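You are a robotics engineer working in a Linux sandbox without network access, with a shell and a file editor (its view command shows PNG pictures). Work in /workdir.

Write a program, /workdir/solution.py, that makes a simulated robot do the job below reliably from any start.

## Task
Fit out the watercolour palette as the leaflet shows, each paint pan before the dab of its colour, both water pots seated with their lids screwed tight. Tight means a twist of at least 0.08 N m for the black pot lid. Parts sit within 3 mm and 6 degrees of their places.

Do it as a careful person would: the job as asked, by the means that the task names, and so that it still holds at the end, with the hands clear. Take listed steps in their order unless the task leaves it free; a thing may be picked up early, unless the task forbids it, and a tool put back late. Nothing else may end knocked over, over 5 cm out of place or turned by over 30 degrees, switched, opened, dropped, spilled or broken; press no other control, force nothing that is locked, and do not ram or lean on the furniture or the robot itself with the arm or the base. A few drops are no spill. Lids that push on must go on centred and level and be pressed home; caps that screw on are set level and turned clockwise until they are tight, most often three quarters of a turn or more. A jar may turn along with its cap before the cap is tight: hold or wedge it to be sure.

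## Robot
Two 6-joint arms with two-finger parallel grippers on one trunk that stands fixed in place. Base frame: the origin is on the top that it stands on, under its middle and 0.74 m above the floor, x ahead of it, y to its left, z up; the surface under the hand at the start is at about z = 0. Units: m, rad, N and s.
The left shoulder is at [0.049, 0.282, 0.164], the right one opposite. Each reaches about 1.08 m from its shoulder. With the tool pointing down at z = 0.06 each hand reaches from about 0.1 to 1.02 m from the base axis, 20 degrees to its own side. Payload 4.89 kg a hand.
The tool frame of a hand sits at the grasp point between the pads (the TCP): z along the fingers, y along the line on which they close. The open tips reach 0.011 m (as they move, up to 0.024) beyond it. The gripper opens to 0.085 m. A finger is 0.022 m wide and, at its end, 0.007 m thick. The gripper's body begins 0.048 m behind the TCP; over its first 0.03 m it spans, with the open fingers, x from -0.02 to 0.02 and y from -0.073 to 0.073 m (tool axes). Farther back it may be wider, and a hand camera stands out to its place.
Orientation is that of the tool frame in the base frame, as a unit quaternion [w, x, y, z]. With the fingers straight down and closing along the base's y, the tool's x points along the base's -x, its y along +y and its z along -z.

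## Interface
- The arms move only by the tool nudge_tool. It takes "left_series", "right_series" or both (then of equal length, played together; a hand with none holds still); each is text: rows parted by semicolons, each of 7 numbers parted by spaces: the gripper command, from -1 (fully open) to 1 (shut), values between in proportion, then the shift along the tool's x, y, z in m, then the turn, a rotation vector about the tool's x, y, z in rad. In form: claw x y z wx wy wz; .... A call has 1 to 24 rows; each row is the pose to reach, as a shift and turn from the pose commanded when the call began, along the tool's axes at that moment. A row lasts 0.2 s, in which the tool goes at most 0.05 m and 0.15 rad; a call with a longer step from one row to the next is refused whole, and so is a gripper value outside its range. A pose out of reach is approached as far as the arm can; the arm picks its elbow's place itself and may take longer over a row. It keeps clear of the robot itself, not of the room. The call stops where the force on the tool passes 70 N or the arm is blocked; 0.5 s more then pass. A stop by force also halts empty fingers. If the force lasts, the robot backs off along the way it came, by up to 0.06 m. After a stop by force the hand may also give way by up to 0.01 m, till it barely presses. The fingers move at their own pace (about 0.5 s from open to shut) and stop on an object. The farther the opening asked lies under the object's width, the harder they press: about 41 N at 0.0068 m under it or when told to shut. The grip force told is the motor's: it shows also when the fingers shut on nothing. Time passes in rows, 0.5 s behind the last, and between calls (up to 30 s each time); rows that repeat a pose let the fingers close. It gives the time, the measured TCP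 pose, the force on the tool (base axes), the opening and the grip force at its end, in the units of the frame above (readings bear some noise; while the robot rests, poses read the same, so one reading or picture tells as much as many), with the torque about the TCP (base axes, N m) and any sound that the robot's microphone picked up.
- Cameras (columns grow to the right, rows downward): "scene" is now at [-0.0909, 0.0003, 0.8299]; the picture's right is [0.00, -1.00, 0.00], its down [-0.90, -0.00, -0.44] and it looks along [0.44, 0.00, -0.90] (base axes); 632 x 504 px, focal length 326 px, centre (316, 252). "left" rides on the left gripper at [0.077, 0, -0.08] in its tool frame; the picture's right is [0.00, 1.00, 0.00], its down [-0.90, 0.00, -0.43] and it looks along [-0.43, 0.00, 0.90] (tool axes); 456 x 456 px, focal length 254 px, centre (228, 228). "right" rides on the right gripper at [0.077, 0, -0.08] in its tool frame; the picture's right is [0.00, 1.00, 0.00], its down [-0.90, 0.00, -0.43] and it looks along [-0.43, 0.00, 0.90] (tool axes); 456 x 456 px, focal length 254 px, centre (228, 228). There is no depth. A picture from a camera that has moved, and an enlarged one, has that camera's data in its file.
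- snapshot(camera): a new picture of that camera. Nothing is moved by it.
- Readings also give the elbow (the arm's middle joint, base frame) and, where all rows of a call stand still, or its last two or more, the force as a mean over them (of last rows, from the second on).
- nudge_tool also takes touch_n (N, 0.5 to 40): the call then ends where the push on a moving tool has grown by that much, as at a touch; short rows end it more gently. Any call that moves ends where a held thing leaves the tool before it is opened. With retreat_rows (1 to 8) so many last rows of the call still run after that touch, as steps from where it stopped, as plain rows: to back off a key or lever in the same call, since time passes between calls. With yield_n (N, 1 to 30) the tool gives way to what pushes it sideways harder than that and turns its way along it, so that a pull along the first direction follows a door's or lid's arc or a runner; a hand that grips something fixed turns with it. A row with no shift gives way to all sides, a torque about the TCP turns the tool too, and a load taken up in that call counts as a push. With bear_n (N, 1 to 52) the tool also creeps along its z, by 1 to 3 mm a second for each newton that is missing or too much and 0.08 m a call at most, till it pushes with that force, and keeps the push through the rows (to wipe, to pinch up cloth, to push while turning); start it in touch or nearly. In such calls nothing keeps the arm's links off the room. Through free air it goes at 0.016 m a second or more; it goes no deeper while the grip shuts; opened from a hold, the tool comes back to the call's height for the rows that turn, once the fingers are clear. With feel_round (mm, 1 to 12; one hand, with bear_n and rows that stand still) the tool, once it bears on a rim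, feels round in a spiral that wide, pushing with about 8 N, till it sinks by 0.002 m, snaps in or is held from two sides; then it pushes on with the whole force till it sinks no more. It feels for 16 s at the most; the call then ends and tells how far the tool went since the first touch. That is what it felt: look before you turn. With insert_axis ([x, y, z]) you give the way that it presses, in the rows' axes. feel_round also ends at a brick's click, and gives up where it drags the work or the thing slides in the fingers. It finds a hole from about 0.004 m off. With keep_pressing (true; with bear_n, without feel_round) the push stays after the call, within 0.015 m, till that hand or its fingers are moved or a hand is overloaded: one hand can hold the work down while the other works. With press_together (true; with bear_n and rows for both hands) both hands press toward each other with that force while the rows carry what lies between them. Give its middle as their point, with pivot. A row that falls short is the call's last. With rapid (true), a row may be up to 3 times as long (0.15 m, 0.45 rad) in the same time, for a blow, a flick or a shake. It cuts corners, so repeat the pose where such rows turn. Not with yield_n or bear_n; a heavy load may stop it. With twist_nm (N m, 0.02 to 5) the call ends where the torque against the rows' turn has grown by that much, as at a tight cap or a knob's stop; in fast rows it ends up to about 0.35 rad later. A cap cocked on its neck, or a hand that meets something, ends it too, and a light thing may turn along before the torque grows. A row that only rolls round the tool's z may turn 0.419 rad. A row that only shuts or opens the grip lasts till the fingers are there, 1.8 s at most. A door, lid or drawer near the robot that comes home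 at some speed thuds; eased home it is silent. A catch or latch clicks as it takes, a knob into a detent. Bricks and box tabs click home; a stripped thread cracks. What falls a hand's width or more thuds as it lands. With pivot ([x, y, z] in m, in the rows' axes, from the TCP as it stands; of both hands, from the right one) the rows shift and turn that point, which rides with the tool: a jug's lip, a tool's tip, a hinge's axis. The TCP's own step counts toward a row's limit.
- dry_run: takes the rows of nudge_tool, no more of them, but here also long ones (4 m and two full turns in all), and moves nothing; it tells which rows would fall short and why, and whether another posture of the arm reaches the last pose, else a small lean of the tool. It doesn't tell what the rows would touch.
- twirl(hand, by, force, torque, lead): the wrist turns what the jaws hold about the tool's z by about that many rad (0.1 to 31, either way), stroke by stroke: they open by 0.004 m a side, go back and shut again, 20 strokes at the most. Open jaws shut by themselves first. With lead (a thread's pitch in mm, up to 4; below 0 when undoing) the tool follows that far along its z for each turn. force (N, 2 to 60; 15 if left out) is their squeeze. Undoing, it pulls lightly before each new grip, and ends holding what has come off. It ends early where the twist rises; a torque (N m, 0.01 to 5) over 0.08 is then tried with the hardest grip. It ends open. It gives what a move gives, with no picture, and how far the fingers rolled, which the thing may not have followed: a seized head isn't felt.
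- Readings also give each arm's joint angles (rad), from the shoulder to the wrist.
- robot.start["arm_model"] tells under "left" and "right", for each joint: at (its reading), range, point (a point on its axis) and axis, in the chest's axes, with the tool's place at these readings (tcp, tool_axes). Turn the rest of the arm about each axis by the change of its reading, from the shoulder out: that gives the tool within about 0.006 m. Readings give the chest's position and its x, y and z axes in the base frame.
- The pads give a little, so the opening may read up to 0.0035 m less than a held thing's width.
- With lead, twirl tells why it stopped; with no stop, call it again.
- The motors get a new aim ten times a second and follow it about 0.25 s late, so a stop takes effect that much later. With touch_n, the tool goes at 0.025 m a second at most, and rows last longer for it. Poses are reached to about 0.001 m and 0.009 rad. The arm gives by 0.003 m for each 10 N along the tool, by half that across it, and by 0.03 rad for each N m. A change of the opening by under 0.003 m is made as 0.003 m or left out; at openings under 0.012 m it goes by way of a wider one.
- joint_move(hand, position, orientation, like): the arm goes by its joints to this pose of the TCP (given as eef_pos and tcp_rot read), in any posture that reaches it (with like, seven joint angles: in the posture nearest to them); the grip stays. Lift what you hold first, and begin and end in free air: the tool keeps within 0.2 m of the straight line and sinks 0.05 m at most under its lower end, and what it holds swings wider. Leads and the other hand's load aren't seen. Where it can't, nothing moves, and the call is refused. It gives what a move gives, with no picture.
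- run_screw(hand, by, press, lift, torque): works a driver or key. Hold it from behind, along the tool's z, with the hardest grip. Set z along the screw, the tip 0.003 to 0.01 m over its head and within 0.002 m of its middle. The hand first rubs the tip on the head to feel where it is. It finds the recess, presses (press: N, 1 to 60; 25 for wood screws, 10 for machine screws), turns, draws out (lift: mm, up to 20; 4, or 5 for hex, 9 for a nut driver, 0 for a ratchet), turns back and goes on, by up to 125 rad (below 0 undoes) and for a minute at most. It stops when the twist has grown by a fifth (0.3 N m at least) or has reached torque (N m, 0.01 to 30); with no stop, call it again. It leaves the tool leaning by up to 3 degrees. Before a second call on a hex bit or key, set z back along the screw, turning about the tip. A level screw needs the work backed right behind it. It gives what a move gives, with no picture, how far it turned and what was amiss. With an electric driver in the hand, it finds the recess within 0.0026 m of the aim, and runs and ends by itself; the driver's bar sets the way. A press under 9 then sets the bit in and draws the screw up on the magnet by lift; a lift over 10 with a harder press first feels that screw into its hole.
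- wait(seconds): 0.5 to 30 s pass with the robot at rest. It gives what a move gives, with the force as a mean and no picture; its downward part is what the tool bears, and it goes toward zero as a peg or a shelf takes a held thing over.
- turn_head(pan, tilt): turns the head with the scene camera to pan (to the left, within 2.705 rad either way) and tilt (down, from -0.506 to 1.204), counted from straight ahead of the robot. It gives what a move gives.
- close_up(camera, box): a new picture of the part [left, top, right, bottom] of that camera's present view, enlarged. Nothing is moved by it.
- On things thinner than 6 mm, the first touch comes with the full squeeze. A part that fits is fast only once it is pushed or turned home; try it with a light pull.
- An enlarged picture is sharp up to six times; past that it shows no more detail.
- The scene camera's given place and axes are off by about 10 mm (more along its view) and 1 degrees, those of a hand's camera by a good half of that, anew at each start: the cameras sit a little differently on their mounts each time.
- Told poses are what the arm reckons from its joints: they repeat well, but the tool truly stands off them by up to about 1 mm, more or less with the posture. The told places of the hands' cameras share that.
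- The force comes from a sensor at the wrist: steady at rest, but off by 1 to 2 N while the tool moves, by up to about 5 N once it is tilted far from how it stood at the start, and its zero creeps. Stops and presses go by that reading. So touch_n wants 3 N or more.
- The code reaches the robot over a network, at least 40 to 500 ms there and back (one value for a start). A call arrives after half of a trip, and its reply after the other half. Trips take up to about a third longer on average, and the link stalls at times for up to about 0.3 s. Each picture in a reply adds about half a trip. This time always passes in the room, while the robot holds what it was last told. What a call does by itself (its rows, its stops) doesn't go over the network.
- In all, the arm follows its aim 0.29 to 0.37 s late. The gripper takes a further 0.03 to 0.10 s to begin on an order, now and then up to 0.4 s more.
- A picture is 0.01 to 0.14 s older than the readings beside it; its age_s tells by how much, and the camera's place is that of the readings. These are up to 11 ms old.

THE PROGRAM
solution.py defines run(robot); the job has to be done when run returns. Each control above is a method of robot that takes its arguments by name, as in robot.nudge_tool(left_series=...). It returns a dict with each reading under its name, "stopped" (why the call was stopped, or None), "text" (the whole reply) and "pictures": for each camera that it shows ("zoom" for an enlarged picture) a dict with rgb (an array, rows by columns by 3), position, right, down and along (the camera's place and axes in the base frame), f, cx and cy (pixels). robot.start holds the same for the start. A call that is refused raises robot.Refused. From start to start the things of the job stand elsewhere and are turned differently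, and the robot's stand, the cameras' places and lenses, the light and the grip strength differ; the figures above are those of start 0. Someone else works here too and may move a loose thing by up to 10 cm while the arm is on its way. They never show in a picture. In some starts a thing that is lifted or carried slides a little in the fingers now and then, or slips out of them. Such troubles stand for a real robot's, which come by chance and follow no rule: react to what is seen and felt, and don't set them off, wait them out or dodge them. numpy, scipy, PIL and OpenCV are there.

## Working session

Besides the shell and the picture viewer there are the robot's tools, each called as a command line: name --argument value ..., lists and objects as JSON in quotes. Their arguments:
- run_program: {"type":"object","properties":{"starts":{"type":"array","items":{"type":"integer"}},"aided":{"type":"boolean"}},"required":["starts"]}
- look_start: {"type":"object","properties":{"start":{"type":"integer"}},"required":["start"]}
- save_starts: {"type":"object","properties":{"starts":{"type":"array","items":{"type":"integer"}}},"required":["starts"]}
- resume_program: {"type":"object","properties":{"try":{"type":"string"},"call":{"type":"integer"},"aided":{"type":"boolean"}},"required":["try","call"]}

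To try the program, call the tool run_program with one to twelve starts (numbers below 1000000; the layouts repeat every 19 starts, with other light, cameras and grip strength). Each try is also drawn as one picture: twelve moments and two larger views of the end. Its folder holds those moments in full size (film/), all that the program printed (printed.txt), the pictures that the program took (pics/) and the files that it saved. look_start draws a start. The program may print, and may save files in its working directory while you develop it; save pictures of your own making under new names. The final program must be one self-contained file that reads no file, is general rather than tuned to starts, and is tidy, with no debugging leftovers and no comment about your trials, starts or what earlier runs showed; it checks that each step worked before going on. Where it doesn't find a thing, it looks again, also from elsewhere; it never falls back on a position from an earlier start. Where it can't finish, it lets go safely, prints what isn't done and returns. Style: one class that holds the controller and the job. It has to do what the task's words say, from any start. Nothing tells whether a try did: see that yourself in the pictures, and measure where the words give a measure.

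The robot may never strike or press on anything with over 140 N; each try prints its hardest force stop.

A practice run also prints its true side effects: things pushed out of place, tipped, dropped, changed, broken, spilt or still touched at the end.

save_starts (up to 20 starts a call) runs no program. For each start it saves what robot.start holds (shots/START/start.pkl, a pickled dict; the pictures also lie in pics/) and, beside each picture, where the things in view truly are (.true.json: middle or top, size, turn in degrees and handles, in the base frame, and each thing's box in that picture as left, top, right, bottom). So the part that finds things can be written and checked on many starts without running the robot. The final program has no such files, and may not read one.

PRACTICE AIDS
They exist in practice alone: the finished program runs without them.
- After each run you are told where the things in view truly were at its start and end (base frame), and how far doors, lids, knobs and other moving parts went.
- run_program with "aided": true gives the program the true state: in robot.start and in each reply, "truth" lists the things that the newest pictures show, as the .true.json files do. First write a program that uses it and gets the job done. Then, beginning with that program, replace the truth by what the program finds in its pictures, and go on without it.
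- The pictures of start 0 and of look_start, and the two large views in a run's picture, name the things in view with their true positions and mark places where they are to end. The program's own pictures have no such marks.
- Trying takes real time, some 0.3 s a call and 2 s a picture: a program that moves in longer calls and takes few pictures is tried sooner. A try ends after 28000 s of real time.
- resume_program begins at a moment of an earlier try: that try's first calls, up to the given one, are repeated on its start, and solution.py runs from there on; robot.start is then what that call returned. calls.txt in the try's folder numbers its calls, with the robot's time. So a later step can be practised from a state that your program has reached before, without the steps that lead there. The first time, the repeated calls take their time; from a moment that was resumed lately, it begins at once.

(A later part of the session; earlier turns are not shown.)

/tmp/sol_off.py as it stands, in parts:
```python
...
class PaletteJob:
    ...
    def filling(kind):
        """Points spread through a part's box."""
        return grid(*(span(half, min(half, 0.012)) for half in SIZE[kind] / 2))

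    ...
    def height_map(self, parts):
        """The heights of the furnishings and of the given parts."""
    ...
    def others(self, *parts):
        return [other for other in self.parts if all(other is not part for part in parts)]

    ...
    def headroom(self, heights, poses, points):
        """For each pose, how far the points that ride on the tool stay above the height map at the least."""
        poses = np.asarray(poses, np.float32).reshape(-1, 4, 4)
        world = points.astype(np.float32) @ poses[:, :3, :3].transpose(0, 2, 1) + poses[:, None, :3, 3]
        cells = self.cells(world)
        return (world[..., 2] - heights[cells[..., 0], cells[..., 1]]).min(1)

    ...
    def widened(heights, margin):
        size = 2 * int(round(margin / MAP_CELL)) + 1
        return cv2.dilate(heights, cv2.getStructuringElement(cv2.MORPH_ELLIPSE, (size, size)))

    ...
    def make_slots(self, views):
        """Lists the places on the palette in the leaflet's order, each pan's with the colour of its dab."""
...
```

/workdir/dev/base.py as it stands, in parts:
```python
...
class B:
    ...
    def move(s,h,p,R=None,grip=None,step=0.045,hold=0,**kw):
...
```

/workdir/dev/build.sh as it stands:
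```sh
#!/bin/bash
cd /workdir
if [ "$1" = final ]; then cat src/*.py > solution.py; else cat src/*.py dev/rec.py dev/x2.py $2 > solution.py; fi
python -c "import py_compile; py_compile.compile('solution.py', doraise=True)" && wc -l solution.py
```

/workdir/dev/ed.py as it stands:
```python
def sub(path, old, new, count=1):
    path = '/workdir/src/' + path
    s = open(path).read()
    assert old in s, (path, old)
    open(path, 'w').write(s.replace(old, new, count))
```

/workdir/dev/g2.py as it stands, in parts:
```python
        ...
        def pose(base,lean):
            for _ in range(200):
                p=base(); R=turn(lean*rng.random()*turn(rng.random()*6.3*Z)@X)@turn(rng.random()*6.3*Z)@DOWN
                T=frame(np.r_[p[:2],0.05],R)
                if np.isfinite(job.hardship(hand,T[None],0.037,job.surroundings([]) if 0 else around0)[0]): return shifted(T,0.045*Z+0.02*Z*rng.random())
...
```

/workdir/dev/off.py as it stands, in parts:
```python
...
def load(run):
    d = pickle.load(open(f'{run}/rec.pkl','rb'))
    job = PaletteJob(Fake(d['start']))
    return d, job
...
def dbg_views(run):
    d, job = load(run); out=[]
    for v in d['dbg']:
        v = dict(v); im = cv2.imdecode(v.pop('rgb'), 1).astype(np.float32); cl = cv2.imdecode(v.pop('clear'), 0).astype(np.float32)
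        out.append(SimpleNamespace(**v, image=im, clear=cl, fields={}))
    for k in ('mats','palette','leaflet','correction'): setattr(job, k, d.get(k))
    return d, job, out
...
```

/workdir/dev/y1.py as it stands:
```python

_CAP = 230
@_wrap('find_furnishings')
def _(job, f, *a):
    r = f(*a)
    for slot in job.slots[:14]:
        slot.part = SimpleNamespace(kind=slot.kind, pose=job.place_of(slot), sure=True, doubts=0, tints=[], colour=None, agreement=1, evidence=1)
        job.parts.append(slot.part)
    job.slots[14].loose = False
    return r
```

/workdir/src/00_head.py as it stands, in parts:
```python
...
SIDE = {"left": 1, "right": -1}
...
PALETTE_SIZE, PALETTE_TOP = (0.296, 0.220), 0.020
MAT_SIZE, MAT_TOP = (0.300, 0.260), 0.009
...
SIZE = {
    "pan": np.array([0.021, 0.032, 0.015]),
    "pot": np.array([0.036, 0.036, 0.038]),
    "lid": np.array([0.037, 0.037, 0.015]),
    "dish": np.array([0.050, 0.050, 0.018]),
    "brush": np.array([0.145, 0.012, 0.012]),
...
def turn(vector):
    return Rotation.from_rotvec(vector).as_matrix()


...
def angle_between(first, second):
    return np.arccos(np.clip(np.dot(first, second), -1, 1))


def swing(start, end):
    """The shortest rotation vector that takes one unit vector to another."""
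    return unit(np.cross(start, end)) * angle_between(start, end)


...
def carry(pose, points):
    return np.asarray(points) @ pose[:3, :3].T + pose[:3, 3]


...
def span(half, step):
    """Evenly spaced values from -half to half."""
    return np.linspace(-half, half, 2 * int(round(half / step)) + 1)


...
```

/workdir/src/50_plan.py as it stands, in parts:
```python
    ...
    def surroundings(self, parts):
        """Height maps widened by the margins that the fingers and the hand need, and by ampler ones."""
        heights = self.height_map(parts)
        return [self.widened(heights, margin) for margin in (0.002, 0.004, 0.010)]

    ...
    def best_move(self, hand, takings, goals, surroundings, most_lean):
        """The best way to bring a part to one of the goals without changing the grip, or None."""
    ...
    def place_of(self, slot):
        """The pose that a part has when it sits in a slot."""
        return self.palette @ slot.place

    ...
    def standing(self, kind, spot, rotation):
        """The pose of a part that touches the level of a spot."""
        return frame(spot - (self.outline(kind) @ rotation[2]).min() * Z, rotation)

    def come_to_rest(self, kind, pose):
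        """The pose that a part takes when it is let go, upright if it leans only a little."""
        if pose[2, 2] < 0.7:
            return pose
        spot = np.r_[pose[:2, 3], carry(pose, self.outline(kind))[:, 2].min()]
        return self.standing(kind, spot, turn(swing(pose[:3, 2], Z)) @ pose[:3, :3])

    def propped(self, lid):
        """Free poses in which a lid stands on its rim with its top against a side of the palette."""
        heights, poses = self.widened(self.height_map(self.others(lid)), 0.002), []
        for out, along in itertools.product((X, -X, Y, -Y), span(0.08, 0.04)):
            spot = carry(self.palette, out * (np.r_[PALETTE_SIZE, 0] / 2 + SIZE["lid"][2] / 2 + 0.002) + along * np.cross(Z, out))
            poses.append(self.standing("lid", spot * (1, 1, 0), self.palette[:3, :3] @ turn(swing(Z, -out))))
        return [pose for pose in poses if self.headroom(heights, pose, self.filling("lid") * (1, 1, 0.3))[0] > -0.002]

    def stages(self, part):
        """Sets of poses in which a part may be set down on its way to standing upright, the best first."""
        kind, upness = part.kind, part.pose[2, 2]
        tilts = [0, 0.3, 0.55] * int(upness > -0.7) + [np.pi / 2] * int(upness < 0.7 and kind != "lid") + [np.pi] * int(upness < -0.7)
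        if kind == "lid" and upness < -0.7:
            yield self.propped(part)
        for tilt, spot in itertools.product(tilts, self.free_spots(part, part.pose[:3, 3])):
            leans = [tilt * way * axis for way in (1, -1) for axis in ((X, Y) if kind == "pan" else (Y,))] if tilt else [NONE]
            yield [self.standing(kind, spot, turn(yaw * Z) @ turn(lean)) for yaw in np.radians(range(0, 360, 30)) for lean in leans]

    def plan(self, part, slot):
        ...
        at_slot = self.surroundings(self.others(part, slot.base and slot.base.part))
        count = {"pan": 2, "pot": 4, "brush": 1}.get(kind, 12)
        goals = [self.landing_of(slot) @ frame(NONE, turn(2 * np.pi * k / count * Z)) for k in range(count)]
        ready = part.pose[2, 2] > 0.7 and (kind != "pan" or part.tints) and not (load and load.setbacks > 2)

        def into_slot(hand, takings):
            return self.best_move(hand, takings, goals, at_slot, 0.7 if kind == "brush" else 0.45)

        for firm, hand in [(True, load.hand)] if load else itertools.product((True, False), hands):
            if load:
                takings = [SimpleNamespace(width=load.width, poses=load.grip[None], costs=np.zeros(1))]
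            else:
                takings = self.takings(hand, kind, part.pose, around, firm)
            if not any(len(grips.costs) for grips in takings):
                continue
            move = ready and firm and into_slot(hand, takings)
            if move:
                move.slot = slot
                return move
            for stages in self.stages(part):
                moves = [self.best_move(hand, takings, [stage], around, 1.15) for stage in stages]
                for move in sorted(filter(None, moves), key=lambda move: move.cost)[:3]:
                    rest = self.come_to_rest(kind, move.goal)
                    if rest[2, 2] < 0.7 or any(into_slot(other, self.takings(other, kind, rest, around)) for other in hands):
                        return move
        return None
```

```bash
cd /workdir; dev/build.sh dev dev/y1.py; cat dev/rec.py dev/x2.py; cat dev/l6.py
```

```text
1862 solution.py


# ---- dev recorder
import pickle as _pickle, time as _time
_CAP = 1700
class _Rec:
    def __init__(s, robot):
        s._r = robot; s.start = robot.start; s.Refused = robot.Refused; s.log = []; s.views = []
    def __getattr__(s, name):
        def call(**kw):
            if len(s.log) > _CAP: raise RuntimeError('dev cap on calls')
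            try:
                r = getattr(s._r, name)(**kw)
            except s.Refused as e:
                s.log.append((name, kw, 'REFUSED ' + str(e))); print('DBG refused', name, e); raise
            q = dict(r)
            if 'pictures' in q: q['pictures'] = {k: {a: b for a, b in v.items() if a != 'rgb'} for k, v in q['pictures'].items()}
            s.log.append((name, kw, q))
            return r
        return call
    def save(s, **extra):
        _pickle.dump(dict(start=s.start, log=s.log, dbg=s.views, **extra), open('rec.pkl', 'wb'))


# ---- dev instrumentation
import functools as _ft, traceback as _tb
np.set_printoptions(suppress=True, precision=2, linewidth=220)
_S = SimpleNamespace(views=[], sup=[], depth=0, cpu=_time.process_time())
def _log(job, text):
    print(f"{job.reading['t']:5.0f} #{len(job.robot.log)} {' ' * _S.depth}{text}", file=_S.file, flush=True)
def _keep(job, tag, items):
    for view in _S.views:
        im = np.clip(view.image, 0, 255).astype(np.uint8)
        job.robot.views.append(dict(tag=tag, call=view.call, items=items, rgb=cv2.imencode('.png', im)[1], clear=cv2.imencode('.png', view.clear.astype(np.uint8))[1],
                                    **{k: v for k, v in vars(view).items() if k not in ('image', 'fields', 'clear', 'call')}))
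    _S.views = []
def _wrap(name):
    def deco(f):
        orig = getattr(PaletteJob, name)
        setattr(PaletteJob, name, lambda self, *a, **k: f(self, _ft.partial(orig, self), *a, **k))
    return deco
def _d(a, b, axes=np.eye(3)):
    return f"d{(a - b)[:3, 3] @ axes * 1000} r{np.degrees(turn_vector(a[:3, :3] @ b[:3, :3].T) @ axes).round(1)}"
def _p(part):
    return f"{part.kind}@{(part.pose[:3, 3] * 1000).round().astype(int)} tilt {np.degrees(angle_between(part.pose[:3, 2], Z)):.0f}"
@_wrap('photo')
def _(job, f, *a, **k):
    v = f(*a, **k); v.call = len(job.robot.log); _S.views.append(v); return v
@_wrap('support')
def _(job, f, *a, **k):
    s = f(*a, **k); _S.sup.append((s.sum() / max(len(s), 25), len(s))); return s
@_wrap('find_palette')
def _(job, f, v):
    r = f(v); _log(job, f"find_palette {r[1]:.2f}"); return r
@_wrap('calibrate')
def _(job, f, hand):
    r = f(hand); _log(job, f"calibrate {hand} {len(r)}"); _keep(job, 'cal', [('palette', job.palette)]); return r
@_wrap('take_stock')
def _(job, f, views, middle, radius, kinds):
    before = list(job.parts); t = _time.process_time(); f(views, middle, radius, kinds)
    new = [p for p in job.parts if all(p is not q for q in before)]; gone = [q for q in before if all(p is not q for p in job.parts)]
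    _log(job, f"STOCK {middle} r{radius:.2f} views {len(views)} cpu {_time.process_time() - t:.0f} gone {[_p(p) for p in gone]} new {len(new)} " +
         str([f'{_p(p)} ag {p.agreement:.2f} ev {p.evidence:.2f}' for p in new if len(new) < 5 or p.agreement < 0.8 or p.pose[2, 2] < 0.97]) + f" missing {job.missing()}")
    _keep(job, 'stock', [(p.kind, p.pose) for p in job.parts])
@_wrap('confirm')
def _(job, f, part, views):
    _S.sup = []; p0 = part.pose; slot = job.slot_of(part); f(part, views)
    if _S.sup and (_S.sup[-1][0] < 0.75 or gap(p0, part.pose)[0] > 0.002): _log(job, f"confirm {_p(part)} {slot and slot.name} ag {_S.sup[-1][0]:.2f} n {_S.sup[-1][1]} {_d(part.pose, p0)}")
@_wrap('fill_slots')
def _(job, f):
    f(); _log(job, f"ROUND tries {[s.tries for s in job.slots]}"); print('tries', [s.tries for s in job.slots])
@_wrap('plan')
def _(job, f, part, slot):
    t = _time.process_time(); m = f(part, slot)
    lean = lambda T: np.degrees(angle_between(-T[:3, 2], Z))
    _log(job, f"PLAN {slot.name} try {slot.tries} {_p(part)} " + (f"{m.hand} cost {m.cost:.2f} w {m.width} lean {lean(part.pose @ m.grip):.0f}/{lean(m.goal @ m.grip):.0f} " + ('' if m.slot else f'STAGE {m.goal[:3, 3]} tilt {np.degrees(angle_between(m.goal[:3, 2], Z)):.0f}') if m else 'NONE') + (f" cpu {_time.process_time() - t:.1f}" if _time.process_time() - t > 1 else ''))
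    return m
@_wrap('look_again')
def _(job, f, hand, part):
    _S.sup = []; p0 = part.pose; r = f(hand, part)
    _log(job, f"  again {'' if r else 'FAILED '}ag {max(s[0] for s in _S.sup):.2f} {_d(part.pose, p0)}"); _keep(job, 'again', [(part.kind, part.pose)]); return r
@_wrap('look_in_hand')
def _(job, f):
    _S.sup = []; g0 = job.load.grip; r = f()
    _log(job, f"  held {'' if r else 'FAILED '}ag {np.array([s[0] for s in _S.sup])} {_d(inverse(job.load.grip), inverse(g0))}")
    _keep(job, 'held', [(job.load.part.kind, _S.views[-1].tool @ inverse(job.load.grip))]); return r
@_wrap('follow_palette')
def _(job, f, hand, views):
    _S.sup = []; p0 = job.palette; r = f(hand, views)
    _log(job, f"  palette {'' if r else 'FAILED '}ag {np.array([q[0] for q in _S.sup[1:3]])} n {_S.sup[0][1]} {_d(job.palette, p0)}")
    if len(views) == 1: _keep(job, 'palette', [('pockets', job.palette)])
    return r
@_wrap('press_in')
def _(job, f, hand, tool, *a):
    f0 = np.array(job.reading[hand + '_force']); n = len(job.robot.log); r = f(hand, tool, *a)
    _log(job, f"  press {'' if r else 'FAILED '}{_d(job.measured(hand), tool)} F {np.array(job.reading[hand + '_force']) - f0} calls {len(job.robot.log) - n}"); return r
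@_wrap('play')
def _(job, f, hand, poses, opening=None, **k):
    p0 = job.measured(hand); t0 = job.reading['t']; r = f(hand, poses, opening, **k)
    if 'insert_axis' in k: _log(job, f"  {'FEEL' if 'feel_round' in k else 'push'} {job.reading['t'] - t0:.1f}s {_d(job.measured(hand), p0)} " + str([l for l in job.reading['text'].split(chr(10)) if 'first touch' in l]))
    if r and 'as much as was asked' not in r and 'it sank' not in r and 'torque grew' not in r: _log(job, f"  STOP {r[:150]}")
    extra = [l for l in job.reading['text'].split('\n') if 'sound' in l or 'heard' in l]
    if extra: _log(job, f"  SOUND {extra}")
    return r
@_wrap('go')
def _(job, f, hand, goal, *a):
    r = f(hand, goal, *a)
    if not r: _log(job, f"  go FAILED {hand} {goal[:3, 3]} {goal[:3, 2]}")
    return r
@_wrap('pick')
def _(job, f, *a):
    r = f(*a)
    if not r: _log(job, f"  pick FAILED")
    return r
@_wrap('holds')
def _(job, f, hand, width):
    r = f(hand, width)
    if not r: _log(job, f"  holds FAILED {width} {job.reading[hand + '_gripper_width']} at {job.measured(hand)[:3, 3] * 1000}")
    return r
@_wrap('tighten')
def _(job, f, hand, zero):
    n = len(job.robot.log); r = f(hand, zero)
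    _log(job, f"  tighten {r} zero {zero} {[q[hand + '_ft_torque'][2] for _, _, q in job.robot.log[n - 1:]]}"); return r
@_wrap('screw')
def _(job, f, lid, slot):
    n = len(job.robot.log); r = f(lid, slot)
    _log(job, f"  screw {'' if r else 'FAILED '}" + str([(round(q['right_eef_pos'][2] * 1000, 1), q['right_force'], q['right_ft_torque'][2]) for _, kw, q in job.robot.log[n:] if 'bear_n' in kw])); return r

def run(robot):
    rec = _Rec(robot)
    if len(rec.start.get('pictures', {})) < 3:
        rec.start = dict(robot.wait(seconds=0.5)); rec.start['pictures'] = {c: robot.snapshot(camera=c)['pictures'][c] for c in ('left', 'right', 'scene')}
    job = PaletteJob(rec); _S.file = open('log.txt', 'w')
    try:
        job.work()
        job.finish()
    except Exception:
        print(_tb.format_exc())
    finally:
        print('cpu', round(_time.process_time() - _S.cpu))
        rec.save(mats=job.mats, palette=job.palette, leaflet=job.leaflet, correction=job.correction, slots=job.slots, parts=job.parts, cradles=job.cradles)
exec(open('/workdir/dev/off.py').read())
d,job,vs=dbg_views('runs/019_start108'); job.make_slots([]); job.walls=pickle.load(open('/tmp/walls.pkl','rb'))[108%19]
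job.cradles=d['cradles']; job.parts=[]
for slot in job.slots[:15]:
    slot.part=SimpleNamespace(kind=slot.kind,pose=job.place_of(slot)); job.parts.append(slot.part)
lean=lambda T: np.degrees(angle_between(-T[:3,2],Z))
for xy in ((0.327,-0.238),(0.25,-0.3),(0.4,-0.35),(0.42,-0.44),(0.3,0.25),(0.4,0.3)):
    part=SimpleNamespace(kind='lid',pose=job.standing('lid',np.r_[xy,MAT_TOP],turn(np.pi*Y)),tints=[],colour=None); out=[len(job.propped(part))]
    for k in range(4):
        m=job.plan(part,job.slots[15])
        if not m: out.append('NONE'); break
        out.append(f"{m.hand} {m.cost:.1f} w{m.width} {lean(part.pose@m.grip):.0f}/{lean(m.goal@m.grip):.0f} {m.goal[:3,3]} t{np.degrees(angle_between(m.goal[:3,2],Z)):.0f}")
        part.pose=job.come_to_rest('lid',m.goal)
        if m.slot: break
    print(xy,out)
```

resume_program --try "019_start108" --call 568 --aided true

```text
start 108: the program ran to its end; ended at 963 s after 235 calls; force stops 0; side effects: none; picture: runs/023_start108/film.png
truly, at the start (base frame, m): studio palette middle [0.379, -0.02, 0.018], turned 88.0 degrees; yellow paint pan middle [0.369, 0.262, 0.017], turned 168.0 degrees; orange paint pan middle [0.487, 0.178, 0.017], turned 121.0 degrees; red paint pan middle [0.398, 0.435, 0.008], turned -97.0 degrees; pink paint pan middle [0.502, 0.291, 0.017], turned -43.0 degrees; purple paint pan middle [0.373, 0.348, 0.017], turned 134.0 degrees; blue paint pan middle [0.318, 0.212, 0.017], turned 123.0 degrees; teal paint pan middle [0.209, 0.434, 0.008], turned -83.0 degrees; green paint pan middle [0.224, 0.384, 0.017], turned -84.0 degrees; beige paint pan middle [0.454, 0.244, 0.017], turned 109.0 degrees; brown paint pan middle [0.499, 0.401, 0.017], turned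 139.0 degrees; grey paint pan middle [0.447, 0.305, 0.017], turned 131.0 degrees; black paint pan middle [0.379, 0.205, 0.017], turned 74.0 degrees; square water pot middle [0.465, -0.265, 0.028], turned 61.0 degrees; white mixing dish middle [0.441, -0.461, 0.018], turned -77.0 degrees; square water pot middle [0.312, -0.4, 0.028], turned -179.0 degrees
truly, at the end (base frame, m): studio palette middle [0.379, -0.021, 0.018], turned 88.0 degrees; yellow paint pan middle [0.302, -0.146, 0.023], turned 88.0 degrees; orange paint pan middle [0.303, -0.113, 0.023], turned 88.0 degrees; red paint pan middle [0.304, -0.08, 0.023], turned 88.0 degrees; pink paint pan middle [0.306, -0.047, 0.023], turned -92.0 degrees; purple paint pan middle [0.307, -0.014, 0.023], turned 87.0 degrees; blue paint pan middle [0.309, 0.019, 0.023], turned 88.0 degrees; teal paint pan middle [0.362, -0.148, 0.023], turned -92.0 degrees; green paint pan middle [0.363, -0.115, 0.023], turned 88.0 degrees; beige paint pan middle [0.365, -0.082, 0.023], turned 88.0 degrees; brown paint pan middle [0.366, -0.05, 0.023], turned 88.0 degrees; grey paint pan middle [0.367, -0.016, 0.023], turned 87.0 degrees; black paint pan middle [0.369, 0.016, 0.023], turned -92.0 degrees; square water pot middle [0.309, 0.094, 0.03], turned 177.0 degrees; white mixing dish middle [0.441, -0.461, 0.018], turned -77.0 degrees; square water pot middle [0.38, 0.091, 0.03], turned -92.0 degrees
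Traceback (most recent call last):
  File "solution.py", line 1846, in run
    job.work()
    ~~~~~~~~^^
  File "solution.py", line 1686, in work
    self.fill_slots()
    ~~~~~~~~~~~~~~~^^
  File "solution.py", line 1751, in <lambda>
    setattr(PaletteJob, name, lambda self, *a, **k: f(self, _ft.partial(orig, self), *a, **k))
                                                    ~^^^^^^^^^^^^^^^^^^^^^^^^^^^^^^^^^^^^^^^^
  File "solution.py", line 1782, in _
    f(); _log(job, f"ROUND tries {[s.tries for s in job.slots]}"); print('tries', [s.tries for s in job.slots])
    ~^^
  File "solution.py", line 1675, in fill_slots
    self.advance(slot)
    ~~~~~~~~~~~~^^^^^^
  File "solution.py", line 1661, in advance
    self.survey_about(part)
    ~~~~~~~~~~~~~~~~~^^^^^^
  File "solution.py", line 1151, in survey_about
    self.survey(part.pose[:3, 3], 0.115 + SIZE[part.kind][0] / 2)
    ~~~~~~~~~~~^^^^^^^^^^^^^^^^^^^^^^^^^^^^^^^^^^^^^^^^^^^^^^^^^^
  File "solution.py", line 1144, in survey
    views = self.look_around(hand, middle, radius)
  File "solution.py", line 1059, in look_around
    views.append(self.hide_fingers(self.photo(hand, region, 2)))
                                   ~~~~~~~~~~^^^^^^^^^^^^^^^^^
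  File "solution.py", line 1751, in <lambda>
    setattr(PaletteJob, name, lambda self, *a, **k: f(self, _ft.partial(orig, self), *a, **k))
                                                    ~^^^^^^^^^^^^^^^^^^^^^^^^^^^^^^^^^^^^^^^^
  File "solution.py", line 1759, in _
    v = f(*a, **k); v.call = len(job.robot.log); _S.views.append(v); return v
  File "solution.py", line 316, in photo
    return self.make_view(camera, [[self.robot.close_up(camera=camera, box=box)["pictures"]["zoom"] for box in row] for row in boxes])
                                    ~~~~~~~~~~~~~~~~~~~^^^^^^^^^^^^^^^^^^^^^^^^
  File "solution.py", line 1722, in call
    if len(s.log) > _CAP: raise RuntimeError('dev cap on calls')
                          ^^^^^^^^^^^^^^^^^^^^^^^^^^^^^^^^^^^^^^
RuntimeError: dev cap on calls

cpu 52
```

```bash
cd /workdir; cut -c1-230 runs/023_start108/log.txt
```

```text
  740 #5 find_palette 0.93
  760 #21 calibrate left 4
  780 #39 calibrate right 4
  793 #60 STOCK [ 0.33 -0.34  0.01] r0.22 views 3 cpu 11 gone [] new 5 ['lid@[ 327 -238   16] tilt 179 ag 0.86 ev 0.24'] missing {'lid': np.int64(1)}
  818 #83 STOCK [0.35 0.29 0.01] r0.22 views 3 cpu 1 gone [] new 1 ['lid@[309  93  45] tilt 1 ag 0.93 ev 0.16'] missing {}
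  818 #83 PLAN lid of water pot 2 try 1 lid@[ 327 -238   16] tilt 179 right cost 2.32 w 0.037 lean 49/40 STAGE [0.47 0.13 0.02] tilt 90
  827 #89   again ag 0.95 d[-0.45 -0.12  0.06] r[0.2 0.1 0. ]
  839 #97   held ag [0.81 0.8  0.87 0.79 0.79 0.86] d[-0.01  0.55  2.23] r[ 0.  11.7  0. ]
  839 #97 PLAN lid of water pot 2 try 2 lid@[ 326 -238   16] tilt 179 right cost 0.45 w 0.037 lean 37/38 STAGE [ 0.35 -0.25  0.02] tilt 180
  845 #101   held ag [0.86 0.79 0.73 0.88 0.73 0.71] d[ 0.01  0.02 -0.24] r[ 0. -0.  0.]
  851 #104   press d[ 0.24 -0.75  0.01] r[-0.   0.4 -0.3] F [-0.4  0.   0.1] calls 3
  855 #108   again ag 0.89 d[ 0.7  -0.32  0.01] r[-0. -0. -0.]
  855 #108 PLAN lid of water pot 2 try 3 lid@[ 352 -252   16] tilt 180 right cost 2.13 w 0.037 lean 60/30 STAGE [ 0.26 -0.06  0.02] tilt 90
  860 #112   again ag 0.92 d[0.5  0.1  0.09] r[-0.7  0.  -0. ]
  874 #121   held ag [0.79 0.79 0.79 0.79 0.78 0.78] d[-0.    0.51 -0.33] r[ 0.  -1.4  0. ]
  880 #124   press d[ 0.25 -0.74  0.55] r[ 0.2 -0.  -0.2] F [0.  0.1 1.1] calls 3
  884 #128   again ag 0.89 d[ 0.14  4.77 -0.12] r[-0.  -0.3 -0.4]
  884 #128 PLAN lid of water pot 2 try 4 lid@[259 -52  18] tilt 90 NONE cpu 3.1
  897 #149   palette ag [0.96 0.96] n 997 d[-0.31  0.03  0.  ] r[0. 0. 0.]
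  897 #149 STOCK [ 0.26 -0.05  0.01] r0.13 views 3 cpu 1 gone [] new 0 [] missing {}
  897 #149 PLAN lid of water pot 2 try 7 lid@[258 -52  18] tilt 89 NONE cpu 3.0
  913 #170   palette ag [0.96 0.96] n 1013 d[0.18 0.   0.  ] r[0. 0. 0.]
  913 #170 STOCK [ 0.26 -0.05  0.01] r0.13 views 3 cpu 1 gone [] new 0 [] missing {}
  913 #170 PLAN lid of water pot 2 try 10 lid@[258 -52  18] tilt 91 NONE cpu 3.6
  929 #191   palette ag [0.97 0.97] n 1003 d[-0.21 -0.01  0.  ] r[ 0.  0. -0.]
  929 #191 STOCK [ 0.26 -0.05  0.01] r0.13 views 3 cpu 1 gone [] new 0 [] missing {}
  929 #191 PLAN lid of water pot 2 try 13 lid@[258 -52  18] tilt 91 NONE cpu 3.6
  947 #213   palette ag [0.95 0.95] n 974 d[-0.08  0.04  0.  ] r[0. 0. 0.]
  947 #213 STOCK [ 0.26 -0.05  0.01] r0.13 views 3 cpu 1 gone [] new 0 [] missing {}
  947 #213 PLAN lid of water pot 2 try 16 lid@[258 -52  18] tilt 89 NONE cpu 3.5
```

View /workdir/runs/023_start108/film.png

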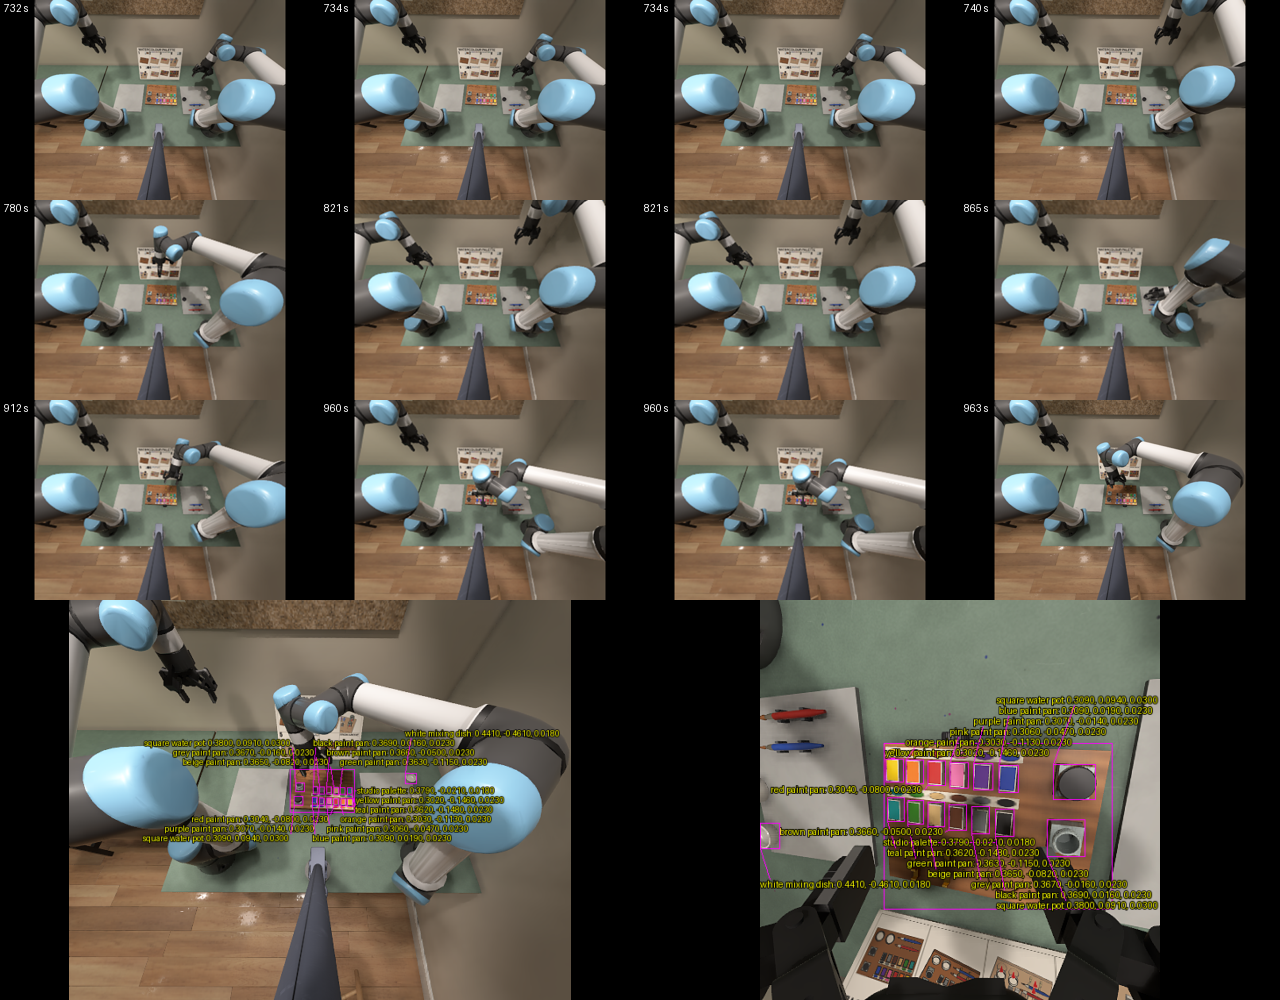

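```bash
cd /workdir; export OMP_NUM_THREADS=1 OPENBLAS_NUM_THREADS=1; cat > /tmp/e.py <<'EOF'
exec(open('/workdir/dev/ed.py').read())
sub('50_plan.py', '''    def propped(self, lid):
        """Free poses in which a lid stands on its rim with its top against a side of the palette."""
        heights, poses = self.widened(self.height_map(self.others(lid)), 0.002), []
        for out, along in itertools.product((X, -X, Y, -Y), span(0.08, 0.04)):
            spot = carry(self.palette, out * (np.r_[PALETTE_SIZE, 0] / 2 + SIZE["lid"][2] / 2 + 0.002) + along * np.cross(Z, out))
            poses.append(self.standing("lid", spot * (1, 1, 0), self.palette[:3, :3] @ turn(swing(Z, -out))))
        return [pose for pose in poses if self.headroom(heights, pose, self.filling("lid") * (1, 1, 0.3))[0] > -0.002]

    def stages(self, part):
        """Sets of poses in which a part may be set down on its way to standing upright, the best first."""
        kind, upness = part.kind, part.pose[2, 2]
''', '''    def propped(self, lid, out):
        """Free poses in which a lid stands on its rim with its top against the side of the palette that faces one way."""
        heights = self.widened(self.height_map(self.others(lid)), 0.002)
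        spots = out * (np.r_[PALETTE_SIZE, 0] / 2 + SIZE["lid"][2] / 2 + 0.002) + np.outer(span(0.08, 0.04), np.cross(Z, out))
        poses = [self.standing("lid", spot * (1, 1, 0), self.palette[:3, :3] @ turn(swing(Z, -out))) for spot in carry(self.palette, spots)]
        return [pose for pose in poses if self.headroom(heights, pose, self.filling("lid") * (1, 1, 0.3))[0] > -0.002]

    def stages(self, part, upness):
        """Sets of poses in which a part may be set down on its way to standing upright, the best first."""
        kind = part.kind
''')
sub('50_plan.py', '''            yield self.propped(part)
''', '''            yield from (self.propped(part, out) for out in (X, -X, Y, -Y))
''')
sub('50_plan.py', '''        for firm, hand in [(True, load.hand)] if load''', '''        def leads_on(hand, rest):
            takings = self.takings(hand, kind, rest, around)
            if rest[2, 2] > 0.7:
                return into_slot(hand, takings)
            return any(self.best_move(hand, takings, stages, around, 1.15) for stages in itertools.islice(self.stages(part, rest[2, 2]), 5))

        for firm, hand in [(True, load.hand)] if load''')
sub('50_plan.py', '''            for stages in self.stages(part):
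''', '''            for stages in self.stages(part, part.pose[2, 2]):
''')
sub('50_plan.py', '''                    rest = self.come_to_rest(kind, move.goal)
                    if rest[2, 2] < 0.7 or any(into_slot(other, self.takings(other, kind, rest, around)) for other in hands):
''', '''                    if any(leads_on(other, self.come_to_rest(kind, move.goal)) for other in hands):
''')
EOF
python /tmp/e.py; dev/build.sh dev dev/y1.py; sed -i 's/out=\[len(job.propped(part))\]/out=[]/' dev/l6.py; time python dev/l6.py
```

```text
1866 solution.py
(0.327, -0.238) ['right 0.5 w0.037 0/0 [ 0.3306 -0.2517  0.0165] t180', 'right 0.5 w0.037 0/0 [ 0.3306 -0.2517  0.0165] t180', 'right 0.5 w0.037 0/0 [ 0.3306 -0.2517  0.0165] t180', 'right 0.5 w0.037 0/0 [ 0.3306 -0.2517  0.0165] t180']
(0.25, -0.3) ['right 0.9 w0.037 10/10 [ 0.3206 -0.2518  0.0165] t180', 'right 0.5 w0.037 0/0 [ 0.3206 -0.2518  0.0165] t180', 'right 0.5 w0.037 0/0 [ 0.3206 -0.2518  0.0165] t180', 'right 0.5 w0.037 0/0 [ 0.3206 -0.2518  0.0165] t180']
(0.4, -0.35) ['right 0.5 w0.037 0/0 [ 0.4019 -0.3508  0.0165] t180', 'right 0.5 w0.037 0/0 [ 0.4019 -0.3508  0.0165] t180', 'right 0.5 w0.037 0/0 [ 0.4019 -0.3508  0.0165] t180', 'right 0.5 w0.037 0/0 [ 0.4019 -0.3508  0.0165] t180']
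(0.42, -0.44) ['right 0.5 w0.037 0/0 [ 0.4229 -0.4305  0.0165] t180', 'right 0.5 w0.037 0/0 [ 0.4229 -0.4305  0.0165] t180', 'right 0.5 w0.037 0/0 [ 0.4229 -0.4305  0.0165] t180', 'right 0.5 w0.037 0/0 [ 0.4229 -0.4305  0.0165] t180']
(0.3, 0.25) ['right 0.5 w0.037 0/0 [0.3124 0.2469 0.0165] t180', 'right 0.5 w0.037 0/0 [0.3124 0.2469 0.0165] t180', 'right 0.5 w0.037 0/0 [0.3124 0.2469 0.0165] t180', 'right 0.5 w0.037 0/0 [0.3124 0.2469 0.0165] t180']
(0.4, 0.3) ['right 0.5 w0.037 0/0 [0.4034 0.2951 0.0165] t180', 'right 0.5 w0.037 0/0 [0.4034 0.2951 0.0165] t180', 'right 0.5 w0.037 0/0 [0.4034 0.2951 0.0165] t180', 'right 0.5 w0.037 0/0 [0.4034 0.2951 0.0165] t180']
real	2m14.714s
user	2m12.672s
sys	0m1.959s
```

```bash
cd /workdir; export OMP_NUM_THREADS=1 OPENBLAS_NUM_THREADS=1; cat > dev/l7.py <<'EOF'
exec(open('/workdir/dev/off.py').read())
d,job,vs=dbg_views('runs/019_start108'); job.make_slots([]); job.walls=pickle.load(open('/tmp/walls.pkl','rb'))[108%19]
job.cradles=d['cradles']; job.parts=[]
for slot in job.slots[:15]:
    slot.part=SimpleNamespace(kind=slot.kind,pose=job.place_of(slot)); job.parts.append(slot.part)
lean=lambda T: np.degrees(angle_between(-T[:3,2],Z))
part=SimpleNamespace(kind='lid',pose=job.standing('lid',np.r_[0.327,-0.238,MAT_TOP],turn(np.pi*Y)),tints=[],colour=None)
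around=job.surroundings(job.parts)
for out in (X,-X,Y,-Y):
  for pose in job.propped(part,out)[::2]:
    for hand in SIDE:
      for firm in (True,False):
        tk=job.takings(hand,'lid',pose,around,firm)
        res=[job.best_move(hand,tk,st,around,1.15) for st in job.stages(part,0)]
        print(pose[:3,3].round(3),pose[:3,2].round(1),hand,firm,[(g.width,len(g.costs)) for g in tk],''.join('x' if r else '.' for r in res), next((f"{lean(pose@r.grip):.0f}/{lean(r.goal@r.grip):.0f}" for r in res if r),''))
EOF
time python dev/l7.py
```

```text
[0.466 0.133 0.018] [-0. -1.  0.] left True [(np.float64(0.037), 73), (np.float64(0.015), 0)] ..........xxxxx 10/48
[0.466 0.133 0.018] [-0. -1.  0.] left False [(np.float64(0.037), 49)] ............... 
[0.466 0.133 0.018] [-0. -1.  0.] right True [(np.float64(0.037), 62), (np.float64(0.015), 0)] ..........xxxxx 10/48
[0.466 0.133 0.018] [-0. -1.  0.] right False [(np.float64(0.037), 41)] ............... 
[0.386 0.137 0.018] [-0. -1.  0.] left True [(np.float64(0.037), 38), (np.float64(0.015), 0)] ..........xxxxx 20/38
[0.386 0.137 0.018] [-0. -1.  0.] left False [(np.float64(0.037), 33)] ............... 
[0.386 0.137 0.018] [-0. -1.  0.] right True [(np.float64(0.037), 37), (np.float64(0.015), 0)] ..........xxxxx 20/38
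[0.386 0.137 0.018] [-0. -1.  0.] right False [(np.float64(0.037), 31)] ............... 
[0.306 0.14  0.018] [-0. -1.  0.] left True [(np.float64(0.037), 63), (np.float64(0.015), 0)] ..........xxxxx 10/48
[0.306 0.14  0.018] [-0. -1.  0.] left False [(np.float64(0.037), 30)] ..........xxxxx 20/38
[0.306 0.14  0.018] [-0. -1.  0.] right True [(np.float64(0.037), 66), (np.float64(0.015), 0)] ..........xxxxx 10/48
[0.306 0.14  0.018] [-0. -1.  0.] right False [(np.float64(0.037), 34)] ..........xxxxx 20/38
[ 0.293 -0.175  0.018] [0. 1. 0.] left True [(np.float64(0.037), 49), (np.float64(0.015), 0)] ..........xxxxx 20/38
[ 0.293 -0.175  0.018] [0. 1. 0.] left False [(np.float64(0.037), 35)] ............... 
[ 0.293 -0.175  0.018] [0. 1. 0.] right True [(np.float64(0.037), 14), (np.float64(0.015), 0)] ..........xxxxx 20/38
[ 0.293 -0.175  0.018] [0. 1. 0.] right False [(np.float64(0.037), 13)] ............... 
[ 0.373 -0.178  0.018] [0. 1. 0.] left True [(np.float64(0.037), 32), (np.float64(0.015), 0)] ............... 
[ 0.373 -0.178  0.018] [0. 1. 0.] left False [(np.float64(0.037), 34)] ............... 
[ 0.373 -0.178  0.018] [0. 1. 0.] right True [(np.float64(0.037), 41), (np.float64(0.015), 0)] ............... 
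[ 0.373 -0.178  0.018] [0. 1. 0.] right False [(np.float64(0.037), 35)] ............... 
[ 0.453 -0.181  0.018] [0. 1. 0.] left True [(np.float64(0.037), 74), (np.float64(0.015), 0)] ..........xxxxx 10/48
[ 0.453 -0.181  0.018] [0. 1. 0.] left False [(np.float64(0.037), 39)] ............... 
[ 0.453 -0.181  0.018] [0. 1. 0.] right True [(np.float64(0.037), 99), (np.float64(0.015), 0)] ..........xxxxx 10/48
[ 0.453 -0.181  0.018] [0. 1. 0.] right False [(np.float64(0.037), 58)] ............... 
[0.263 0.064 0.018] [ 1. -0.  0.] left True [(np.float64(0.037), 22), (np.float64(0.015), 0)] ............... 
[0.263 0.064 0.018] [ 1. -0.  0.] left False [(np.float64(0.037), 23)] ............... 
[0.263 0.064 0.018] [ 1. -0.  0.] right True [(np.float64(0.037), 20), (np.float64(0.015), 0)] ............... 
[0.263 0.064 0.018] [ 1. -0.  0.] right False [(np.float64(0.037), 16)] ............... 
[ 0.26  -0.016  0.018] [ 1. -0.  0.] left True [(np.float64(0.037), 20), (np.float64(0.015), 0)] ............... 
[ 0.26  -0.016  0.018] [ 1. -0.  0.] left False [(np.float64(0.037), 12)] ............... 
[ 0.26  -0.016  0.018] [ 1. -0.  0.] right True [(np.float64(0.037), 20), (np.float64(0.015), 0)] ............... 
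[ 0.26  -0.016  0.018] [ 1. -0.  0.] right False [(np.float64(0.037), 12)] ............... 
[ 0.256 -0.096  0.018] [ 1. -0.  0.] left True [(np.float64(0.037), 58), (np.float64(0.015), 0)] ............... 
[ 0.256 -0.096  0.018] [ 1. -0.  0.] left False [(np.float64(0.037), 22)] ............... 
[ 0.256 -0.096  0.018] [ 1. -0.  0.] right True [(np.float64(0.037), 70), (np.float64(0.015), 0)] ............... 
[ 0.256 -0.096  0.018] [ 1. -0.  0.] right False [(np.float64(0.037), 33)] ............... 
[ 0.495 -0.106  0.018] [-1.  0.  0.] left True [(np.float64(0.037), 19), (np.float64(0.015), 0)] ............... 
[ 0.495 -0.106  0.018] [-1.  0.  0.] left False [(np.float64(0.037), 7)] ............... 
[ 0.495 -0.106  0.018] [-1.  0.  0.] right True [(np.float64(0.037), 19), (np.float64(0.015), 0)] ............... 
[ 0.495 -0.106  0.018] [-1.  0.  0.] right False [(np.float64(0.037), 7)] ............... 
[ 0.499 -0.026  0.018] [-1.  0.  0.] left True [(np.float64(0.037), 7), (np.float64(0.015), 0)] ............... 
[ 0.499 -0.026  0.018] [-1.  0.  0.] left False [(np.float64(0.037), 3)] ............... 
[ 0.499 -0.026  0.018] [-1.  0.  0.] right True [(np.float64(0.037), 7), (np.float64(0.015), 0)] ............... 
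[ 0.499 -0.026  0.018] [-1.  0.  0.] right False [(np.float64(0.037), 3)] ............... 
[0.502 0.054 0.018] [-1.  0.  0.] left True [(np.float64(0.037), 36), (np.float64(0.015), 0)] ............... 
[0.502 0.054 0.018] [-1.  0.  0.] left False [(np.float64(0.037), 9)] ............... 
[0.502 0.054 0.018] [-1.  0.  0.] right True [(np.float64(0.037), 36), (np.float64(0.015), 0)] ............... 
[0.502 0.054 0.018] [-1.  0.  0.] right False [(np.float64(0.037), 9)] ............... 
real	0m36.608s
user	0m35.808s
sys	0m0.780s
```

```bash
cd /workdir; export OMP_NUM_THREADS=1 OPENBLAS_NUM_THREADS=1; cat > /tmp/e.py <<'EOF'
exec(open('/workdir/dev/ed.py').read())
sub('50_plan.py', '''itertools.islice(self.stages(part, rest[2, 2]), 5))''', '''self.stages(part, rest[2, 2]))''')
EOF
python /tmp/e.py; dev/build.sh dev dev/y1.py; time python dev/l6.py
```

```text
1866 solution.py
(0.327, -0.238) ['right 2.2 w0.037 60/33 [ 0.4526 -0.1815  0.0181] t90', 'right 1.6 w0.037 10/48 [ 0.4407 -0.2603  0.0249] t32', 'right 0.5 w0.037 0/0 [0.3798 0.0912 0.0493] t0']
(0.25, -0.3) ['right 0.9 w0.037 10/10 [ 0.3206 -0.2518  0.0165] t180', 'right 2.2 w0.037 60/30 [ 0.4526 -0.1815  0.0181] t90', 'right 1.6 w0.037 10/48 [ 0.4407 -0.2603  0.0249] t32', 'right 0.5 w0.037 0/0 [0.3798 0.0912 0.0493] t0']
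(0.4, -0.35) ['right 2.2 w0.037 60/30 [ 0.4526 -0.1815  0.0181] t90', 'right 1.6 w0.037 10/48 [ 0.4407 -0.2603  0.0249] t32', 'right 0.5 w0.037 0/0 [0.3798 0.0912 0.0493] t0']
(0.42, -0.44) ['right 2.2 w0.037 60/30 [ 0.4526 -0.1815  0.0181] t90', 'right 1.6 w0.037 10/48 [ 0.4407 -0.2603  0.0249] t32', 'right 0.5 w0.037 0/0 [0.3798 0.0912 0.0493] t0']
(0.3, 0.25) ['right 2.0 w0.037 40/50 [ 0.4127 -0.1798  0.0181] t90', 'right 1.6 w0.037 10/48 [ 0.4107 -0.2607  0.0249] t32', 'right 0.5 w0.037 0/0 [0.3798 0.0912 0.0493] t0']
(0.4, 0.3) ['right 2.7 w0.037 30/60 [0.3057 0.1398 0.0181] t90', 'right 1.5 w0.037 10/48 [0.3119 0.2169 0.0249] t32', 'right 0.5 w0.037 0/0 [0.3798 0.0912 0.0493] t0']
real	0m26.152s
user	0m25.168s
sys	0m0.894s
```

resume_program --try "019_start108" --call 568 --aided true

```text
start 108: the program ran to its end; ended at 1039 s after 235 calls; force stops 0; side effects: pl brush red is still touched; picture: runs/024_start108/film.png
truly, at the start (base frame, m): studio palette middle [0.379, -0.02, 0.018], turned 88.0 degrees; yellow paint pan middle [0.369, 0.262, 0.017], turned 168.0 degrees; orange paint pan middle [0.487, 0.178, 0.017], turned 121.0 degrees; red paint pan middle [0.398, 0.435, 0.008], turned -97.0 degrees; pink paint pan middle [0.502, 0.291, 0.017], turned -43.0 degrees; purple paint pan middle [0.373, 0.348, 0.017], turned 134.0 degrees; blue paint pan middle [0.318, 0.212, 0.017], turned 123.0 degrees; teal paint pan middle [0.209, 0.434, 0.008], turned -83.0 degrees; green paint pan middle [0.224, 0.384, 0.017], turned -84.0 degrees; beige paint pan middle [0.454, 0.244, 0.017], turned 109.0 degrees; brown paint pan middle [0.499, 0.401, 0.017], turned 139.0 degrees; grey paint pan middle [0.447, 0.305, 0.017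], turned 131.0 degrees; black paint pan middle [0.379, 0.205, 0.017], turned 74.0 degrees; square water pot middle [0.465, -0.265, 0.028], turned 61.0 degrees; white mixing dish middle [0.441, -0.461, 0.018], turned -77.0 degrees; square water pot middle [0.312, -0.4, 0.028], turned -179.0 degrees
truly, at the end (base frame, m): studio palette middle [0.379, -0.021, 0.018], turned 88.0 degrees; yellow paint pan middle [0.302, -0.146, 0.023], turned 88.0 degrees; orange paint pan middle [0.303, -0.113, 0.023], turned 88.0 degrees; red paint pan middle [0.304, -0.08, 0.023], turned 88.0 degrees; pink paint pan middle [0.306, -0.047, 0.023], turned -92.0 degrees; purple paint pan middle [0.307, -0.014, 0.023], turned 87.0 degrees; blue paint pan middle [0.309, 0.019, 0.023], turned 88.0 degrees; teal paint pan middle [0.362, -0.148, 0.023], turned -92.0 degrees; green paint pan middle [0.363, -0.115, 0.023], turned 88.0 degrees; beige paint pan middle [0.365, -0.082, 0.023], turned 88.0 degrees; brown paint pan middle [0.366, -0.05, 0.023], turned 88.0 degrees; grey paint pan middle [0.367, -0.016, 0.023], turned 87.0 degrees; black paint pan middle [0.369, 0.016, 0.023], turned -92.0 degrees; square water pot middle [0.309, 0.094, 0.03], turned 177.0 degrees; white mixing dish middle [0.441, -0.461, 0.018], turned -77.0 degrees; square water pot middle [0.379, 0.091, 0.03], turned -93.0 degrees
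Traceback (most recent call last):
  File "solution.py", line 1850, in run
    job.work()
    ~~~~~~~~^^
  File "solution.py", line 1690, in work
    self.fill_slots()
    ~~~~~~~~~~~~~~~^^
  File "solution.py", line 1755, in <lambda>
    setattr(PaletteJob, name, lambda self, *a, **k: f(self, _ft.partial(orig, self), *a, **k))
                                                    ~^^^^^^^^^^^^^^^^^^^^^^^^^^^^^^^^^^^^^^^^
  File "solution.py", line 1786, in _
    f(); _log(job, f"ROUND tries {[s.tries for s in job.slots]}"); print('tries', [s.tries for s in job.slots])
    ~^^
  File "solution.py", line 1679, in fill_slots
    self.advance(slot)
    ~~~~~~~~~~~~^^^^^^
  File "solution.py", line 1659, in advance
    self.put(move)
    ~~~~~~~~^^^^^^
  File "solution.py", line 1520, in put
    self.look_in_hand()
    ~~~~~~~~~~~~~~~~~^^
  File "solution.py", line 1755, in <lambda>
    setattr(PaletteJob, name, lambda self, *a, **k: f(self, _ft.partial(orig, self), *a, **k))
                                                    ~^^^^^^^^^^^^^^^^^^^^^^^^^^^^^^^^^^^^^^^^
  File "solution.py", line 1799, in _
    _S.sup = []; g0 = job.load.grip; r = f()
                                         ~^^
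  File "solution.py", line 1459, in look_in_hand
    view = self.close_view(load.hand, kind, self.aim[load.hand] @ inverse(load.grip), 0.01)
  File "solution.py", line 1382, in close_view
    return self.photo(hand, carry(pose, grid([-1, 1], [-1, 1], [-1, 1]) * (SIZE[kind] / 2 + margin)))
           ~~~~~~~~~~^^^^^^^^^^^^^^^^^^^^^^^^^^^^^^^^^^^^^^^^^^^^^^^^^^^^^^^^^^^^^^^^^^^^^^^^^^^^^^^^
  File "solution.py", line 1755, in <lambda>
    setattr(PaletteJob, name, lambda self, *a, **k: f(self, _ft.partial(orig, self), *a, **k))
                                                    ~^^^^^^^^^^^^^^^^^^^^^^^^^^^^^^^^^^^^^^^^
  File "solution.py", line 1763, in _
    v = f(*a, **k); v.call = len(job.robot.log); _S.views.append(v); return v
  File "solution.py", line 316, in photo
    return self.make_view(camera, [[self.robot.close_up(camera=camera, box=box)["pictures"]["zoom"] for box in row] for row in boxes])
                                    ~~~~~~~~~~~~~~~~~~~^^^^^^^^^^^^^^^^^^^^^^^^
  File "solution.py", line 1726, in call
    if len(s.log) > _CAP: raise RuntimeError('dev cap on calls')
                          ^^^^^^^^^^^^^^^^^^^^^^^^^^^^^^^^^^^^^^
RuntimeError: dev cap on calls

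cpu 38
```

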